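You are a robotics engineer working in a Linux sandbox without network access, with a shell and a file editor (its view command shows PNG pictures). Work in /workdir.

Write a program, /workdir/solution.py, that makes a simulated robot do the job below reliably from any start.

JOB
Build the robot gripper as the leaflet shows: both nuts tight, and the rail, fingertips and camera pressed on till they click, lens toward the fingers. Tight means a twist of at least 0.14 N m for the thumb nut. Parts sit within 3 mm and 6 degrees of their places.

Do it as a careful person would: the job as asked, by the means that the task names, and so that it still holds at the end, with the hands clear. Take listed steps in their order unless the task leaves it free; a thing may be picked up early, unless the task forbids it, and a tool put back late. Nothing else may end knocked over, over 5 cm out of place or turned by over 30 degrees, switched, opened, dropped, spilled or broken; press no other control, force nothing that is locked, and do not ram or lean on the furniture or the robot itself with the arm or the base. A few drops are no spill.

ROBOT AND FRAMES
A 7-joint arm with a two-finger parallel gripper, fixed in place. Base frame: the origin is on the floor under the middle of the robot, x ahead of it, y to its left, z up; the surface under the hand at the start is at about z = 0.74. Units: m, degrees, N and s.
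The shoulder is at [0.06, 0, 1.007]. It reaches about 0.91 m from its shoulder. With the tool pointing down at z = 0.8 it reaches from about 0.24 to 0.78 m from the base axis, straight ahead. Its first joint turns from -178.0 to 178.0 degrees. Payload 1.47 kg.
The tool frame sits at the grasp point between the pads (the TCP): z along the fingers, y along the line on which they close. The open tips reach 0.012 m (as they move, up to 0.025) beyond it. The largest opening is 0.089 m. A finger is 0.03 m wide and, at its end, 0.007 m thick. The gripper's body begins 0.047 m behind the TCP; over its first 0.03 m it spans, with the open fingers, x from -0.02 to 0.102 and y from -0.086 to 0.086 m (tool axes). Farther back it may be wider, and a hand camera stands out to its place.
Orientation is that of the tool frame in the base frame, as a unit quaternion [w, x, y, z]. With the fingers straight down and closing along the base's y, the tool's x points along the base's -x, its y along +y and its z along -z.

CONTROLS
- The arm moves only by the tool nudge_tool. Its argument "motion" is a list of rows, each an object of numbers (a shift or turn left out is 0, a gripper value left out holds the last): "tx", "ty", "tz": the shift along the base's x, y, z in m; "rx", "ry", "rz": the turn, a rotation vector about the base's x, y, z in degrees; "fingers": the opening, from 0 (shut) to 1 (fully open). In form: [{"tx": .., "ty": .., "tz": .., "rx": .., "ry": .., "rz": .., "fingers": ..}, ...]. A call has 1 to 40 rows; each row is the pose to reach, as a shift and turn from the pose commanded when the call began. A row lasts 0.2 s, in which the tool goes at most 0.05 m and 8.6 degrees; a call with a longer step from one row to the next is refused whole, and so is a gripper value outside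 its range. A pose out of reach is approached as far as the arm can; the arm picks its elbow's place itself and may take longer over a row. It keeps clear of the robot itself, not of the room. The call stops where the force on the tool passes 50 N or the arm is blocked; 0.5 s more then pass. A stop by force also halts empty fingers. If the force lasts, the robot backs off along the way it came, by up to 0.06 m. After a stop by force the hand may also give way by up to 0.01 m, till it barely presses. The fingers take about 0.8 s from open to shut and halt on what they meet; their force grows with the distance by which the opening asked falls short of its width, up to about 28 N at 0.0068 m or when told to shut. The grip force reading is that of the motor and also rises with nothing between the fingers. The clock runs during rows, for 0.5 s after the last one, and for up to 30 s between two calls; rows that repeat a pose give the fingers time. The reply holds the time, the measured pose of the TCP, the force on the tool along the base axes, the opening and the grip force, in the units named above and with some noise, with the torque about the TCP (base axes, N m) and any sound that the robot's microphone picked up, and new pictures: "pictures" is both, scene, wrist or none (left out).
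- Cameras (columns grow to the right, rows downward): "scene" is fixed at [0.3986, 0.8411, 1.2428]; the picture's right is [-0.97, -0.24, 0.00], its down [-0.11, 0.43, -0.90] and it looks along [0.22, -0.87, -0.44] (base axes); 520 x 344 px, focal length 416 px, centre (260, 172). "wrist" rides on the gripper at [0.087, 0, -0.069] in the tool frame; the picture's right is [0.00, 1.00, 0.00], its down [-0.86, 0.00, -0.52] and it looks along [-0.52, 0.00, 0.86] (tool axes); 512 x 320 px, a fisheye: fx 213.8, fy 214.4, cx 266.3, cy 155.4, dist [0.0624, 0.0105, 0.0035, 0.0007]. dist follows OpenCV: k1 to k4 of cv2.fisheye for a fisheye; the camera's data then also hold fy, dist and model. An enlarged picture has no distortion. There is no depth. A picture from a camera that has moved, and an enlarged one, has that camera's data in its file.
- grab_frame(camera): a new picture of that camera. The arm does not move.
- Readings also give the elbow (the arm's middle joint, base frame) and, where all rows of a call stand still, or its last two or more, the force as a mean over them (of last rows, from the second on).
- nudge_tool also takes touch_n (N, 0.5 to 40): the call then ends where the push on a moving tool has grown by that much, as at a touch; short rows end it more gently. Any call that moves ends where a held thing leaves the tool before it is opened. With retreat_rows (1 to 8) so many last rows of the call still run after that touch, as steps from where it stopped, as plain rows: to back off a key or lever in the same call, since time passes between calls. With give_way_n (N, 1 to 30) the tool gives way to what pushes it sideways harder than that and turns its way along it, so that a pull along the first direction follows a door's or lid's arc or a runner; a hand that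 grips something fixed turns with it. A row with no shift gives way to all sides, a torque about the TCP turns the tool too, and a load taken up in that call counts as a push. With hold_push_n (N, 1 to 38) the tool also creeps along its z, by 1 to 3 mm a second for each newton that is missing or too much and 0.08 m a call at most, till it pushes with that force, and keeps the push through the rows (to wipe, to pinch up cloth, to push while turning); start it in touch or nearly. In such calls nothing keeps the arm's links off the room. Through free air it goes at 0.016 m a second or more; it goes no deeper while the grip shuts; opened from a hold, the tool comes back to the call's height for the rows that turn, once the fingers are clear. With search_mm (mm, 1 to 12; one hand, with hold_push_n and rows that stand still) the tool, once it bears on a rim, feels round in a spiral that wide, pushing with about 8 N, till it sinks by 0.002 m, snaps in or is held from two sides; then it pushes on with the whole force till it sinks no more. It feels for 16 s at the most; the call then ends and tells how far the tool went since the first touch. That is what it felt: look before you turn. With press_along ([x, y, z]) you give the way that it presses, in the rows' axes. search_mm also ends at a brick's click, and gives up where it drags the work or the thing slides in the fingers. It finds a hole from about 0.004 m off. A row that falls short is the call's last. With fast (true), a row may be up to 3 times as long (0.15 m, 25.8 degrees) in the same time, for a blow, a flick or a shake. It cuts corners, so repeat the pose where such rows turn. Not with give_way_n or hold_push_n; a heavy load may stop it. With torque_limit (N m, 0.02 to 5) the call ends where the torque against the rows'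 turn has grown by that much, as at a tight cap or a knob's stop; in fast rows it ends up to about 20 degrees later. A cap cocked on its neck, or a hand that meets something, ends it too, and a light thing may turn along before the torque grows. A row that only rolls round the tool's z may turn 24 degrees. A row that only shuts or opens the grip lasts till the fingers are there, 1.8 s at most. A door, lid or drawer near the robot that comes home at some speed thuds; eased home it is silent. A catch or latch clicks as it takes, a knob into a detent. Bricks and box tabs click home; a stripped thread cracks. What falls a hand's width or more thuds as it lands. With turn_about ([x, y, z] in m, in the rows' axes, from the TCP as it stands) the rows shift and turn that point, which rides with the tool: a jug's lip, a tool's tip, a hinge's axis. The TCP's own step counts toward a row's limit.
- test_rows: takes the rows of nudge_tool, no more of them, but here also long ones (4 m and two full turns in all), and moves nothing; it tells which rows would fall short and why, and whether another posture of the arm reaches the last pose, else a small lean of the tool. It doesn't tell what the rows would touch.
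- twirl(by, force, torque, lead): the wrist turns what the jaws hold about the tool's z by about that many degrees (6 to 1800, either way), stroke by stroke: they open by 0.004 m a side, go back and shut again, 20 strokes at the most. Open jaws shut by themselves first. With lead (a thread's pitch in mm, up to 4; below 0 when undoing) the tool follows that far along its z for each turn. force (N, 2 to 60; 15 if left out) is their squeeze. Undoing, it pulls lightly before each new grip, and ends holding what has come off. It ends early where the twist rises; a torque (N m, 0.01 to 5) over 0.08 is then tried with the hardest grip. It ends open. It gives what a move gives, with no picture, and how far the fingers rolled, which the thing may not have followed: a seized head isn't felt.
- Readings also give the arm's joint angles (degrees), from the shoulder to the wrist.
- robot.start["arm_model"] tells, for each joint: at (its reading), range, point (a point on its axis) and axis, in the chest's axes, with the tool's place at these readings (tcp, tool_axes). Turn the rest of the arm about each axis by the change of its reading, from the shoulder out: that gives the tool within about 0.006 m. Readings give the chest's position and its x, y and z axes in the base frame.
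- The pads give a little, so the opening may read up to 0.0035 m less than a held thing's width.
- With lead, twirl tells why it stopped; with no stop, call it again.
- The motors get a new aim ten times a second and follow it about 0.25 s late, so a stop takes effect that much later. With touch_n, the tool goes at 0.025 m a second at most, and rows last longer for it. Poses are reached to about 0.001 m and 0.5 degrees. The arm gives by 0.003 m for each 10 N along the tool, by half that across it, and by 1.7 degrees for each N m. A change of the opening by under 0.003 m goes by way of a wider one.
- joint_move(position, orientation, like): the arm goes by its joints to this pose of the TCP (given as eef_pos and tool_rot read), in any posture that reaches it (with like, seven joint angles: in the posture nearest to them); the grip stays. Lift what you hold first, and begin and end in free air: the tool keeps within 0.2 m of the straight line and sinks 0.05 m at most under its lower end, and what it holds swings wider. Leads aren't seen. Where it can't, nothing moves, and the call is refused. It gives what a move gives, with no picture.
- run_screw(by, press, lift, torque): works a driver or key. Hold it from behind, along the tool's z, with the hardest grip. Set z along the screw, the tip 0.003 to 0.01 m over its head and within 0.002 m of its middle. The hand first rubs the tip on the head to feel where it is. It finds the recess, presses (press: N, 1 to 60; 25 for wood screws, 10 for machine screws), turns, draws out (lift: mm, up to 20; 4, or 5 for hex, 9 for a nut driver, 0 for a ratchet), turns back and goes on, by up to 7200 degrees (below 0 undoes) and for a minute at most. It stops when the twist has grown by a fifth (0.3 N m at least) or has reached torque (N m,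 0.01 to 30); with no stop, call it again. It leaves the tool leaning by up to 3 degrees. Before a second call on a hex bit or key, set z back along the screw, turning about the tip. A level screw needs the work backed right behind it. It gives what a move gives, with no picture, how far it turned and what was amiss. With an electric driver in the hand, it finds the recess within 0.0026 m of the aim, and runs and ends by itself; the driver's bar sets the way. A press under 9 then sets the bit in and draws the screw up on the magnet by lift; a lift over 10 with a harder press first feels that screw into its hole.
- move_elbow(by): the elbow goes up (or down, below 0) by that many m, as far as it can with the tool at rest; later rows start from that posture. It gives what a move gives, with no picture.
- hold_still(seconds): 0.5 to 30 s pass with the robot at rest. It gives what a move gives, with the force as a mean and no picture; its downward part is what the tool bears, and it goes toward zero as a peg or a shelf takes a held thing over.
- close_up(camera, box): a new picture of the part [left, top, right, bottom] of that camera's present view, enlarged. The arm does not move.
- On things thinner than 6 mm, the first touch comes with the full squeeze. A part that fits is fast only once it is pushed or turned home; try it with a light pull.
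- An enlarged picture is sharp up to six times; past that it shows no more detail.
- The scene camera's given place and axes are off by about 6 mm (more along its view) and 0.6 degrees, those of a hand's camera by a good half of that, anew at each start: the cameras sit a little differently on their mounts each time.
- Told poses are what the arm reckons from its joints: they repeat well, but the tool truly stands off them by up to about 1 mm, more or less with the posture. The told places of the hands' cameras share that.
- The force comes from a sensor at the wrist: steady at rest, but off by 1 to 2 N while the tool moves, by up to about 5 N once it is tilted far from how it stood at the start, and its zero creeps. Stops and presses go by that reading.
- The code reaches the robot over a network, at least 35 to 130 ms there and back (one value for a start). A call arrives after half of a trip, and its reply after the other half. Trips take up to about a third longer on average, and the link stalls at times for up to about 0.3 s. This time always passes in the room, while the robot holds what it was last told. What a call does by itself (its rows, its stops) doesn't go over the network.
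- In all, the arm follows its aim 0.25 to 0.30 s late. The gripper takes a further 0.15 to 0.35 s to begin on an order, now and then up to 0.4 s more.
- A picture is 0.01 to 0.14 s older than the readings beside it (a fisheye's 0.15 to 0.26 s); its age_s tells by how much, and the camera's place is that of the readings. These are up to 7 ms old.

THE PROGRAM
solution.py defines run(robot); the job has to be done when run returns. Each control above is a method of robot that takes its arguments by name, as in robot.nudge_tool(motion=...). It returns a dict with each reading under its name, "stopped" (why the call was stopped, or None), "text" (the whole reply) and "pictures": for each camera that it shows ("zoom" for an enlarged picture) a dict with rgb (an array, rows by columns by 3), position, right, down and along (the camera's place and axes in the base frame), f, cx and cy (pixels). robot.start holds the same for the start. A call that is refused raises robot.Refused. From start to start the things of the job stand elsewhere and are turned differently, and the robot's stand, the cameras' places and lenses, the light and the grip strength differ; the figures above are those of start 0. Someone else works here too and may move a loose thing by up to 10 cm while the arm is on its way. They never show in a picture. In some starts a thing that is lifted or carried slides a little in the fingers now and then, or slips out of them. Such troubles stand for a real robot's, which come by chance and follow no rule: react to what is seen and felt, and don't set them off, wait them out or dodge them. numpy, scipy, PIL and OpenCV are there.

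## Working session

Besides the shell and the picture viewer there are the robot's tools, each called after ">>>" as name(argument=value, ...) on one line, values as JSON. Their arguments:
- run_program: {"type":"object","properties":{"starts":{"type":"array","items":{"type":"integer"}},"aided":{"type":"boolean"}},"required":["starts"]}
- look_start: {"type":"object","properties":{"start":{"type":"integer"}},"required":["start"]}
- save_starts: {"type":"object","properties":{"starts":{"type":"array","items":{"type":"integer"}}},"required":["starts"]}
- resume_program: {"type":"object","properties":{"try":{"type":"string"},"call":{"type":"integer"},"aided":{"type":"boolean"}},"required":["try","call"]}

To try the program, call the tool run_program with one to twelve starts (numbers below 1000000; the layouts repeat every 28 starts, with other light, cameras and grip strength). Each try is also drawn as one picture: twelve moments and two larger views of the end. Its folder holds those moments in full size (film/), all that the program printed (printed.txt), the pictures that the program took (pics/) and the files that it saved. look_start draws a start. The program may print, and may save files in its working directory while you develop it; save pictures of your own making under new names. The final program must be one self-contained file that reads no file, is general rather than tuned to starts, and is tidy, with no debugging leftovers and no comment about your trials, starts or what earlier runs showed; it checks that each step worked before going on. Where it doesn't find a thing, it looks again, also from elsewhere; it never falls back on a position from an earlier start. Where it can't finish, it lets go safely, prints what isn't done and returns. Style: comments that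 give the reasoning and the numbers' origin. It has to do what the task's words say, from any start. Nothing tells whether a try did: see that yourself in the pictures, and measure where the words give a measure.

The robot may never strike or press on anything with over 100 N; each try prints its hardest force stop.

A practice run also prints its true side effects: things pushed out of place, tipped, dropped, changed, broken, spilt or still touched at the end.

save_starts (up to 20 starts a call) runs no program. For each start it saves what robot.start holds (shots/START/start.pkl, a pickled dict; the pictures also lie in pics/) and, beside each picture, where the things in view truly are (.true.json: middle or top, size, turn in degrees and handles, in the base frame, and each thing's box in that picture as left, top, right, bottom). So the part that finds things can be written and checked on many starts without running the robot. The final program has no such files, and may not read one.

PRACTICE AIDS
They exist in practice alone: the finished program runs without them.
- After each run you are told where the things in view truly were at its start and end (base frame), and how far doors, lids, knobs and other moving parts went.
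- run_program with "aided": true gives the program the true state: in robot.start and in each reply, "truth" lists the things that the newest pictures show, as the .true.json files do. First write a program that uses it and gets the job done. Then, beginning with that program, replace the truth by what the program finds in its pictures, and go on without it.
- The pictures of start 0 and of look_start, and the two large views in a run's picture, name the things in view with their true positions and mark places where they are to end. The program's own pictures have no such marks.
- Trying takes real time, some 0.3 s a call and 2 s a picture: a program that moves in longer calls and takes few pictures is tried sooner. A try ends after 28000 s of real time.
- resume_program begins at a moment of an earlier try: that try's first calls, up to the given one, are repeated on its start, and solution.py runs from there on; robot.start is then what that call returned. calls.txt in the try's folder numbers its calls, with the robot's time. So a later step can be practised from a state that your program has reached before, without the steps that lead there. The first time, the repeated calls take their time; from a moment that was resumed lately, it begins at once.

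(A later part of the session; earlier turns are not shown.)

```bash
cd /workdir && wc -l src/*.py && ls runs | tail -30
```

```text
   203 src/a_geom.py
   164 src/b_parts.py
   185 src/c_view.py
    77 src/d_hand.py
   189 src/e_arm.py
    67 src/f_table.py
   200 src/g_find.py
   139 src/g_tumbled.py
   131 src/h_room.py
   177 src/i_grasp.py
   315 src/j_scene.py
   308 src/k_plan.py
    60 src/l_steps.py
   134 src/m_work.py
   144 src/n_work.py
   281 src/o_build.py
  2774 total
018_start18
018_start19
018_start20
018_start21
018_start22
018_start23
018_start24
018_start25
019_start18
020_start14
020_start16
020_start18
020_start20
020_start21
020_start24
020_start25
020_start6
021_start25
022_start59
022_start65
022_start66
022_start68
022_start69
022_start70
022_start71
022_start73
022_start75
022_start77
022_start78
022_start83
```

```bash
cd /workdir && cat src/l_steps.py src/n_work.py src/o_build.py
```

```text
# ---------------------------------------------------------------------------
# The leaflet's steps
# ---------------------------------------------------------------------------

# Each part has its seat on a host (mm) and goes in by depth (mm); the hand may lean so far (degrees) there.
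Step = collections.namedtuple('Step', 'name kind host seat depth lean')
# A link joins one of the crank's pins to a slider's; with the slider at x = 61 mm they are 46 mm apart, as its holes are.
CRANK_PIN, SLIDER_PIN = np.array([0, 18, 10]) * MM, np.array([-16, 8, 10]) * MM
STEPS = [
    Step('housing', HOUSING, 'foot', at(z=16), 16, 10),
    Step('first nut', NUT, 'foot', at(62, 0, 22), 10, 0),
    Step('second nut', NUT, 'foot', at(-62, 0, 22), 10, 0),
    Step('servo', SERVO, 'housing', at(z=6), 30, 10),
    Step('rail', RAIL, 'servo', at(z=30), 10, 10),
    Step('crank', CRANK, 'servo', at(z=40), 14, 10),
    Step('first slider', SLIDER, 'rail', at(60.7, 0, 10), 6, 10),
    Step('second slider', SLIDER, 'rail', at(-60.7, 0, 10, 180), 6, 10),
    Step('first link', LINK, 'first slider', None, 11, 10),
    Step('second link', LINK, 'second slider', None, 11, 10),
    Step('first finger', FINGER, 'first slider', at(10, 0, 10), 18, 50),
    Step('second finger', FINGER, 'second slider', at(10, 0, 10), 18, 50),
    Step('first fingertip', FINGERTIP, 'first finger', at(-13, 0, 66), 18, 10),
    Step('second fingertip', FINGERTIP, 'second finger', at(-13, 0, 66), 18, 10),
    Step('post', POST, 'housing', at(0, 44, 6), 18, 50),
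    Step('camera', CAMERA, 'post', at(0, 14, 82), 12, 10)]
STEP_NAMED = {step.name: step for step in STEPS}
CLICKING = (RAIL, FINGERTIP, CAMERA)

# How a seated part can be off its seat, with 0.3 to 0.6 mm of clearance: along x and y (mm), tilted, turned (degrees).
SLACK = {FOOT: (0.3, 0.3, 0.01, 0.15), HOUSING: (0.3, 0.3, 0.01, 0.2), NUT: (0.3, 0.3, 0.1, 0.01),
         SERVO: (0.3, 0.3, 0.2, 0.7), RAIL: (0.4, 0.4, 0.02, 0.7), CRANK: (0.3, 0.3, 0.05, 2),
         SLIDER: (1.5, 0.4, 0.05, 0.7), LINK: (0.7, 0.5, 0.1, 1), FINGER: (0.5, 0.3, 0.8, 1),
         FINGERTIP: (0.5, 0.5, 0.7, 1.5), POST: (0.2, 0.2, 1, 1), CAMERA: (0.7, 0.7, 1, 1.5)}


def link_pins(step, poses):
    """The two pins for a link: of the crank's two, the one on the same side as the slider's."""
    slider = apply(poses[step.host], SLIDER_PIN)
    return min(apply(poses['crank'], [CRANK_PIN * (1, s, 1) for s in SIDES]), key=lambda p: math.dist(p, slider)), slider


def hosts_of(name):
    """The names of the parts that a step's part sits on."""
    step = STEP_NAMED.get(name)
    return [step.host, *['crank'] * (step.kind is LINK)] if step else []


def bearers_of(name):
    """The name itself and those of all the parts beneath it."""
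    return {name}.union(*map(bearers_of, hosts_of(name)))


def seat_of(step, poses):
    """Where a step's part belongs, given the poses of the parts before it by their steps' names."""
    if step.kind is LINK:
        a, b = link_pins(step, poses)
        return pose(turn('z', heading(b - a)), (a + b) / 2)
    return poses[step.host] @ step.seat


# ---------------------------------------------------------------------------
# The work: where its parts are, and whether they are all still home
# ---------------------------------------------------------------------------

# The stacks that bear on a catch, from the top down: one at each end of the rail, and the camera.
STACKS = [[f'{which} {name}' for name in ('fingertip', 'finger', 'slider')] for which in ('first', 'second')] + [['camera']]


class Inspector(Handler):
    """Keeps track of what is built."""

    def __init__(self, robot):
        super().__init__(robot)
        # The parts in their seats by their steps' names, and the catches that would not be heard to take again.
        self.built, self.given_up = {}, 0

    def poses(self):
        """Where each step's part is or will be."""
        poses = {name: thing.pose for name, thing in self.built.items()}
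        for step in STEPS:
            poses.setdefault(step.name, seat_of(step, poses))
        return poses

    def seat(self, step):
        return seat_of(step, self.poses())

    def sits(self, thing, step):
        """Whether a part is in a step's seat, or a nut on its stud. A link needs its slider within 1.2 mm."""
        seat = self.seat(step)
        off = thing.middle - apply(seat, thing.kind.centre)
        return (math.hypot(*off[:2]) < (0.0012 if thing.kind is SLIDER else 0.002)
                and abs(off[2]) < (0.011 if thing.kind is NUT else 0.002)
                and min(angle_between(thing.pose @ twin, seat) for twin in thing.kind.twins) < 9)

    def add(self, thing, step):
        thing.pose, thing.built = self.seat(step), True
        self.built[step.name] = thing

    def remove(self, name):
        thing = self.built.pop(name)
        thing.built, thing.doubt = False, TILTED
        return thing

    def measure_part(self, view, name):
        """Find a seated part within its slack, from where it was last seen or else from the middle of its seat."""
        thing = self.built[name]
        x, y, tilt, spin = SLACK[thing.kind]
        best = None
        for start in [thing.pose] + [self.seat(step) for step in STEPS if step.name == name]:
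            if best is None or best.share < 0.8:
                result = fit([view], [(thing.kind, start)], start, (x, y, 0.02, tilt, tilt, spin), (2.5, *FINE),
                             self.scene.around(thing))
                if best is None or result.evidence > best.evidence + 2:
                    best, found = result, result.motion @ start
        if best.share > SEEN and best.borne > 15:
            thing.pose = found
        return best

    def measure_work(self, view, about, doubt=2):
        """Find the work as a whole, within doubt (mm), flat on the table. True if the picture bears it out."""
        built = list(self.built.values())
        before = [(thing.kind, thing.pose) for thing in built]
        frame = pose(self.built['foot'].pose[:3, :3], about)
        result = wide_fit([view], before, frame, (doubt, doubt, 0.5, 0.01, 0.01, 0.35 * doubt), self.scene.around(*built))
        # The work's height is known better than the camera's, which may be off by 1.5 mm.
        motion = shifted(result.motion, view.level(apply(result.motion, about), about[2]))
        for thing in built:
            thing.pose = motion @ thing.pose
        # Parts that sit loosely may each have shifted by a millimetre, which spoils the fit of the whole.
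        fits = [result] if result.share > 0.75 else [self.measure_part(view, name) for name in self.built]
        if sum(result.borne for result in fits) > SEEN * sum(result.expected for result in fits):
            return True
        for thing, (_, T) in zip(built, before):
            thing.pose = T
        return False

    def miss_work(self):
        """The work does not show where it should. A bare foot may have been moved by someone, and is sought anew."""
        if len(self.built) == 1:
            self.scene.lose(self.remove('foot'))
        raise Trouble('the work is not where it was')

    def view_seat(self, step):
        """Take a picture of a seat and of what the hand holds, and measure the work and the seat's hosts in it."""
        seat = self.seat(step)
        corners = [apply(seat, step.kind.corners), *([self.held_corners()] if self.scene.held else [])]
        view = self.arm.look(np.vstack(corners), 160)
        found = self.measure_work(view, seat[:3, 3])
        if self.scene.held:
            self.measure_hold(view)
        if not found:
            self.miss_work()
        for name in hosts_of(step.name):
            self.measure_part(view, name)
        return view

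    def inspect(self, names, from_here=False):
        """Look at built parts till each has been seen in its seat, or bearing one that is. The others count as lost."""
        from_here = not self.mend() and from_here
        unseen, found = set(names), False
        corners = np.vstack([self.built[name].corners for name in names])
        here = [self.arm.look(corners, 160)] if from_here else []
        # The camera stands out along the tool's x, so the fingers keep 30 mm to the other side.
        for view in itertools.chain(here, self.scene.go_round(corners, corners[:, 2].max(), -30, (60, 100, 140))):
            if self.measure_work(view, corners.mean(0), 2 if from_here else 5):
                found = True
                for name in [name for name in self.built if name in unseen]:
                    result = self.measure_part(view, name)
                    if result.share > SEEN and result.borne > 15:
                        unseen -= bearers_of(name)
                if not unseen:
                    return
        if not found:
            self.miss_work()
        for name in unseen - {'foot'}:
            self.scene.lose(self.remove(name))
        raise Trouble('not to be seen in place: ' + ', '.join(sorted(unseen)))

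    def open_catches(self):
        sounds = self.arm.sounds
        return sum(thing.kind in CLICKING for thing in self.built.values()) - sounds.count('snap') + sounds.count('pop')

    def mend(self):
        """Press home whatever has come off its catch. True if there was any.

        A rail that was levered off takes again as soon as it lies level, so light presses come first.
        """
        if self.open_catches() <= self.given_up:
            return False
        scene, arm, poses = self.scene, self.arm, self.poses()
        yaws = heading(poses['foot'][:3, 0]) + np.array([0, 180])
        for push, stack in itertools.product((5, 8, 12), STACKS[:2 + ('camera' in self.built)]):
            name = next((name for name in stack if name in self.built), stack[-1])
            corners = apply(poses[name], STEP_NAMED[name].kind.corners)
            top = corners[corners[:, 2] > corners[:, 2].max() - 0.003].mean(0)
            tool = scene.poised(top + 0.015 * UP, 0, yaws)
            if tool is not None and self.open_catches() > self.given_up:
                scene.travel(tool, 0)
                arm.creep([raised(tool, -45)], push, 0.7)
                arm.follow([raised(tool, 10)], pace=0.3)
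        self.given_up = max(0, self.open_catches())
        return True


# ---------------------------------------------------------------------------
# Building
# ---------------------------------------------------------------------------

# The nuts must take 0.14 N m; the rest is for what the wrist's sensor and side loads add.
TWIST = 0.2
# A nut sinks 8 mm in 6.5 turns.
PITCH = 1.25
# Places to try round the one that a picture gives: in mm along the line of sight, where it errs most, and across it.
PECKS = [(0, 0), (0, 0), (0.7, 0), (-0.7, 0), (0, 0.5), (0, -0.5), (1.4, 0), (-1.4, 0), (0, 0)]
# The moves, regrasps included, after which a step is given up.
PATIENCE = 16


class Builder(Inspector):
    """Puts the parts in, step by step."""

    def line_up(self, step, twin):
        """Bring the held part just over its seat. Returns the tool's pose that has it seated."""
        scene, arm, thing = self.scene, self.arm, self.scene.held
        for _ in range(3):
            self.view_seat(step)
            tool = self.seat(step) @ twin @ inverse(thing.hold)
            width = round(thing.width, 3)
            if strain(tool[None])[0] == np.inf or scene.relief().spare(tool[None], width, width + PLAY)[0] < -0.3 * MM:
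                raise Trouble(f'as the {thing.kind.name} is held, the hand has no room at its seat')
            if step.kind is NUT and (lean_of(tool) > 2 or np.linalg.norm(thing.hold[:2, 3]) > 0.0015):
                raise Trouble('the nut is held off the axis that it is to turn about')
            far = math.dist(arm.tool[:2, 3], tool[:2, 3]) > 0.003 or angle_between(arm.tool, tool) > 3
            arm.follow([raised(tool, step.depth + 9)] + [raised(tool, step.depth + 5)] * (not far), pace=0.3)
            scene.check_hold()
            if not far:
                return tool
        raise Trouble(f'the {thing.kind.name} will not line up with its seat')

    def lower(self, tool, touch, pace):
        """Go down to the pose that has the held part seated, or to a touch. Returns the height that is left."""
        self.arm.creep([raised(tool, -4)], touch, pace)
        self.scene.check_hold()
        return self.arm.tool[2, 3] - tool[2, 3]

    def peck(self, step, tool):
        """Find a finger's way into its socket by light touches; a spiral's push would lever the rail off its catch.

        A leaning hand knows the peg's distance to a few millimetres only. But once the peg stands on the rim
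        its height is known, and a picture then shows just where it is.
        """
        scene, arm, thing = self.scene, self.arm, self.scene.held
        for along, across in PECKS:
            height = self.lower(tool, 3, 0.9)
            if height < 0.55 * step.depth * MM:
                if height > 0.003:
                    self.lower(tool, 5, 0.6)
                return True
            view, seat = self.view_seat(step), self.seat(step)
            others, held = scene.around(), thing.pose
            held = fit([view], [(FINGER_PEG, held)], held, (1.5, 1.5, 1.5, 0.01, 0.01, 0.01), FINE, others).motion @ held
            end = view.onto(view.project(held[:3, 3]), seat[2, 3] + step.depth * MM)
            aside = turn('z', heading(end - view.eye)) @ (along, across, 0) * MM
            tool = shifted(seat @ inverse(pose(held[:3, :3], end)) @ arm.tool, aside)
            arm.follow([raised(arm.tool, 3), raised(tool, step.depth + 3)], pace=0.1)
        return False

    def insert(self, step, twin, reach):
        """Lower the held part into its seat, feeling for it up to reach (mm) aside. True if it is home."""
        scene, arm = self.scene, self.arm
        tool, heard = self.line_up(step, twin), len(arm.sounds)
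        if step.kind is FINGER:
            return self.peck(step, tool)
        # A nut goes 2 mm over the stud's end and meets the thread 5.7 mm above its seat.
        tool, depth = (raised(tool, 5.7), 3.5) if step.kind is NUT else (tool, step.depth)
        # With the hand upright, the arm finds a seat's height to about 1 mm.
        if self.lower(tool, 4, 1.25) > min(2.5, 0.4 * depth) * MM and 'snap' not in arm.sounds[heard:]:
            arm.feel(12 if step.kind in CLICKING else 9, reach)
            scene.check_hold()
        if step.kind in CLICKING:
            # A press far out on the rail levers it off its catch from about 20 N on, so it grows by steps.
            for push in (8, 12, 16, 20):
                if 'snap' not in arm.sounds[heard:] and arm.tool[2, 3] - tool[2, 3] < 0.006:
                    arm.creep([raised(arm.tool, -12)], push, 0.6)
            return 'snap' in arm.sounds[heard:]
        if abs(arm.tool[2, 3] - tool[2, 3]) > min(4.5, 0.4 * depth) * MM:
            return False
        if step.kind is SLIDER:
            # It drops into the channel anywhere along the rail, but its link needs it within 1 mm.
            along = self.seat(step)[:3, 0]
            off = (tool[:3, 3] - arm.tool[:3, 3]) @ along
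            if abs(off) > 0.6 * MM:
                arm.creep([raised(shifted(arm.tool, off * along), 0.3)], 3, 0.6)
        return True

    def withdraw(self, step):
        """Lift the held part till it is clear of its seat. After a press the arm first has to give up its lead."""
        arm = self.arm
        for _ in range(4):
            lift = self.seat(step)[2, 3] + (step.depth + 9) * MM - self.held_corners()[:, 2].min()
            if lift > 0.002:
                arm.creep([shifted(arm.tool, lift * UP)], 20)
                self.scene.check_hold()

    def put_in(self, step, twin):
        thing = self.scene.held
        self.scene.travel(raised(self.seat(step) @ twin @ inverse(thing.hold), step.depth + 9))
        for reach in (3, 4, 5):
            if self.insert(step, twin, reach):
                return
            self.withdraw(step)
        raise Trouble(f'the {thing.kind.name} does not go in')

    def screw(self, step):
        """Run the nut that stands on its stud down and tighten it."""
        scene, arm, nut = self.scene, self.arm, self.scene.held
        nut.pose, scene.held = arm.tool @ nut.hold, None
        for _ in range(7):
            bound = 'twist' in str(arm.call('twirl', by=1800, force=20, torque=TWIST, lead=PITCH)['stopped'])
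            view, seat = self.view_seat(step), self.seat(step)
            start = shifted(seat, max(0, (arm.tool @ nut.hold)[2, 3] - seat[2, 3]) * UP)
            result = wide_fit([view], [(NUT, start)], start, (0.2, 0.2, 3, 0.1, 0.1, 0.01), scene.around(nut))
            if result.share < SEEN or arm.gap < nut.width:
                scene.lose(nut)
                break
            nut.pose = result.motion @ start
            height = nut.pose[2, 3] - seat[2, 3]
            if bound and height < 0.0015:
                return self.back_out(nut.width + PLAY)
            if bound:
                # A nut that binds before it is down sits cocked on the thread, and rights itself when turned back.
                arm.call('twirl', by=-360, force=20, lead=-PITCH)
            # The fingers follow the thread blindly, so they are put back in their place on the nut.
            arm.creep([pose(arm.tool[:3, :3], seat[:3, 3] + (height + abs(nut.hold[2, 3])) * UP)], 3, 1)
        self.back_out(nut.width + PLAY)
        raise Trouble('the nut does not come tight')

    def carry_out(self, step, move):
        """Make a planned move. After trouble that the grasp may be to blame for, the next grasp is another one."""
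        thing = move.thing
        on_stud = step.kind is NUT and self.sits(thing, step)
        try:
            self.take(move)
            if move.stop is not None:
                return self.set_down(move.stop, move.brace, look=not move.aslant)
            if not on_stud:
                self.put_in(step, move.twin)
        except Surprise:
            raise
        except Trouble:
            self.scene.failed[thing.kind].append(inverse(move.hold))
            raise
        if step.kind is NUT:
            self.screw(step)
        else:
            self.let_go()
        self.add(thing, step)
        if step.kind is not NUT:
            self.inspect([step.name], from_here=True)

    def early_move(self, thing):
        """A move to a stop for a part whose turn has not come, or None."""
        step = [step for step in STEPS if step.kind is thing.kind][-1]
        return plan_move(self.scene, thing, self.seat(step), step.lean, ahead=self.ahead(step))

    def ahead(self, step):
        """The shapes still to be built before this step."""
        poses = self.poses()
        earlier = itertools.takewhile(lambda other: other is not step, STEPS)
        return [(other.kind, poses[other.name]) for other in earlier if other.name not in self.built]

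    def make_way(self, step, thing):
        """For a part that has no way to its seat: tip it over, move what is in the way, push it, or clear a lane."""
        scene = self.scene
        lane = thing.middle + 0.06 * unit((SHOULDER - thing.middle) * (1, 1, 0))
        near = sorted((other for other in scene.loose() if other is not thing and math.dist(other.middle, lane) < 0.22),
                      key=lambda other: np.linalg.norm(other.corners - lane, axis=1).min())[:5]
        barred = not can_take(thing, scene.relief(thing))

        def plans():
            yield plan_tip(scene, thing, self.seat(step), step.lean)
            yield from (self.early_move(other) for other in near if barred and can_take(thing, scene.relief(thing, other)))
            yield plan_push(scene, thing)
            yield from (self.early_move(other) for other in near if not other.staged)

        plan = next(filter(None, plans()), None)
        if plan is None:
            raise Trouble(f'there is no way to take the {thing.kind.name}')
        return self.push(plan) if isinstance(plan, Push) else self.carry_out(step, plan)

    def fetch_early(self):
        """Move a part that the growing work would put out of reach. True if there was one."""
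        scene = self.scene
        for step in STEPS[5:]:
            for thing in scene.loose(step.kind):
                fixed = [shape for shape in scene.shapes(thing) if not shape[0].grips]
                if not can_take(thing, Relief(fixed + self.ahead(step), scene.table)):
                    move = self.early_move(thing)
                    if move:
                        self.carry_out(step, move)
                    else:
                        self.make_way(step, thing)
                    return True
        return False

    def advance(self, step, tries):
        """One move toward a step. Each earlier try makes one more regrasp less welcome."""
        scene, parts = self.scene, self.scene.loose(step.kind)
        if not parts:
            raise Trouble(f'no {step.kind.name} is to be found')
        seated = [thing for thing in parts if self.sits(thing, step)]
        if seated and step.kind is not NUT:
            return self.add(seated[0], step)
        if step.kind is LINK and tries and not self.sits(self.built[step.host], STEP_NAMED[step.host]):
            self.remove(step.host)
            raise Trouble('the slider is out of its place')
        if step is STEPS[0] and tries < 6 and self.fetch_early():
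            return
        moves = [plan_move(scene, thing, self.seat(step), step.lean, min(tries, 2)) for thing in seated or parts]
        if not any(moves):
            return self.make_way(step, parts[tries % len(parts)])
        self.carry_out(step, min(filter(None, moves), key=lambda move: move.cost))

    def find_missing(self, step):
        """Look for whatever was lost, and for the step's part if none is at hand."""
        scene = self.scene
        if scene.lost or not scene.of(FOOT) or (step and not scene.loose(step.kind) and not scene.held):
            scene.search()
        if not scene.of(FOOT):
            raise Trouble('the foot is not to be found')
        if 'foot' not in self.built:
            foot = self.built['foot'] = scene.of(FOOT)[0]
            # The foot is the same both ways round. With the post on the far side, the arm needn't reach over it.
            foot.pose = foot.pose @ at(yaw=180 * (foot.pose[:3, 1] @ (foot.middle - SHOULDER) < 0))
            foot.built = True

    def steps_left(self):
        return [step for step in STEPS if step.name not in self.built]

    def build(self):
        """Work on the first step that isn't done. After any trouble, and at the end, the whole work is looked over."""
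        tries, troubled = collections.Counter(), False
        while True:
            step = next(iter(self.steps_left()), None)
            name = step.name if step else 'last look'
            if tries[name] == PATIENCE:
                return False
            try:
                self.find_missing(step)
                if self.scene.held:
                    self.put_aside()
                    self.find_missing(step)
                if troubled or not step:
                    # The nuts were felt to be tight, and the rail hides them.
                    self.inspect([name for name, thing in self.built.items() if thing.kind is not NUT])
                    troubled = False
                if not step:
                    return True
                self.advance(step, tries[name])
            except (Trouble, ValueError) as trouble:
                print(f'At the {name}: {trouble}.')
                troubled = True
            tries[name] += 1

    def finish(self):
        """Free the hand and take it well clear of the work."""
        if self.scene.held:
            self.put_aside()
        bearing = np.clip(self.arm.numbers()[0], -45, 45)
        self.scene.travel(from_polar((bearing, 0.3, 1.05, 0, 0, 0)), FULL_GAP)


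def run(robot):
    builder, checked = Builder(robot), False
    try:
        builder.scene.survey()
        checked = builder.build()
        builder.finish()
    except (Trouble, ValueError) as trouble:
        print(f'Stopped: {trouble}.')
    left = [step.name for step in builder.steps_left()]
    left += ['pressing home a catch that let go'] * (builder.open_catches() > 0) + ['the last look'] * (not checked)
    print('Not done: ' + ', '.join(left) + '.' if left else 'The gripper is built.')
```

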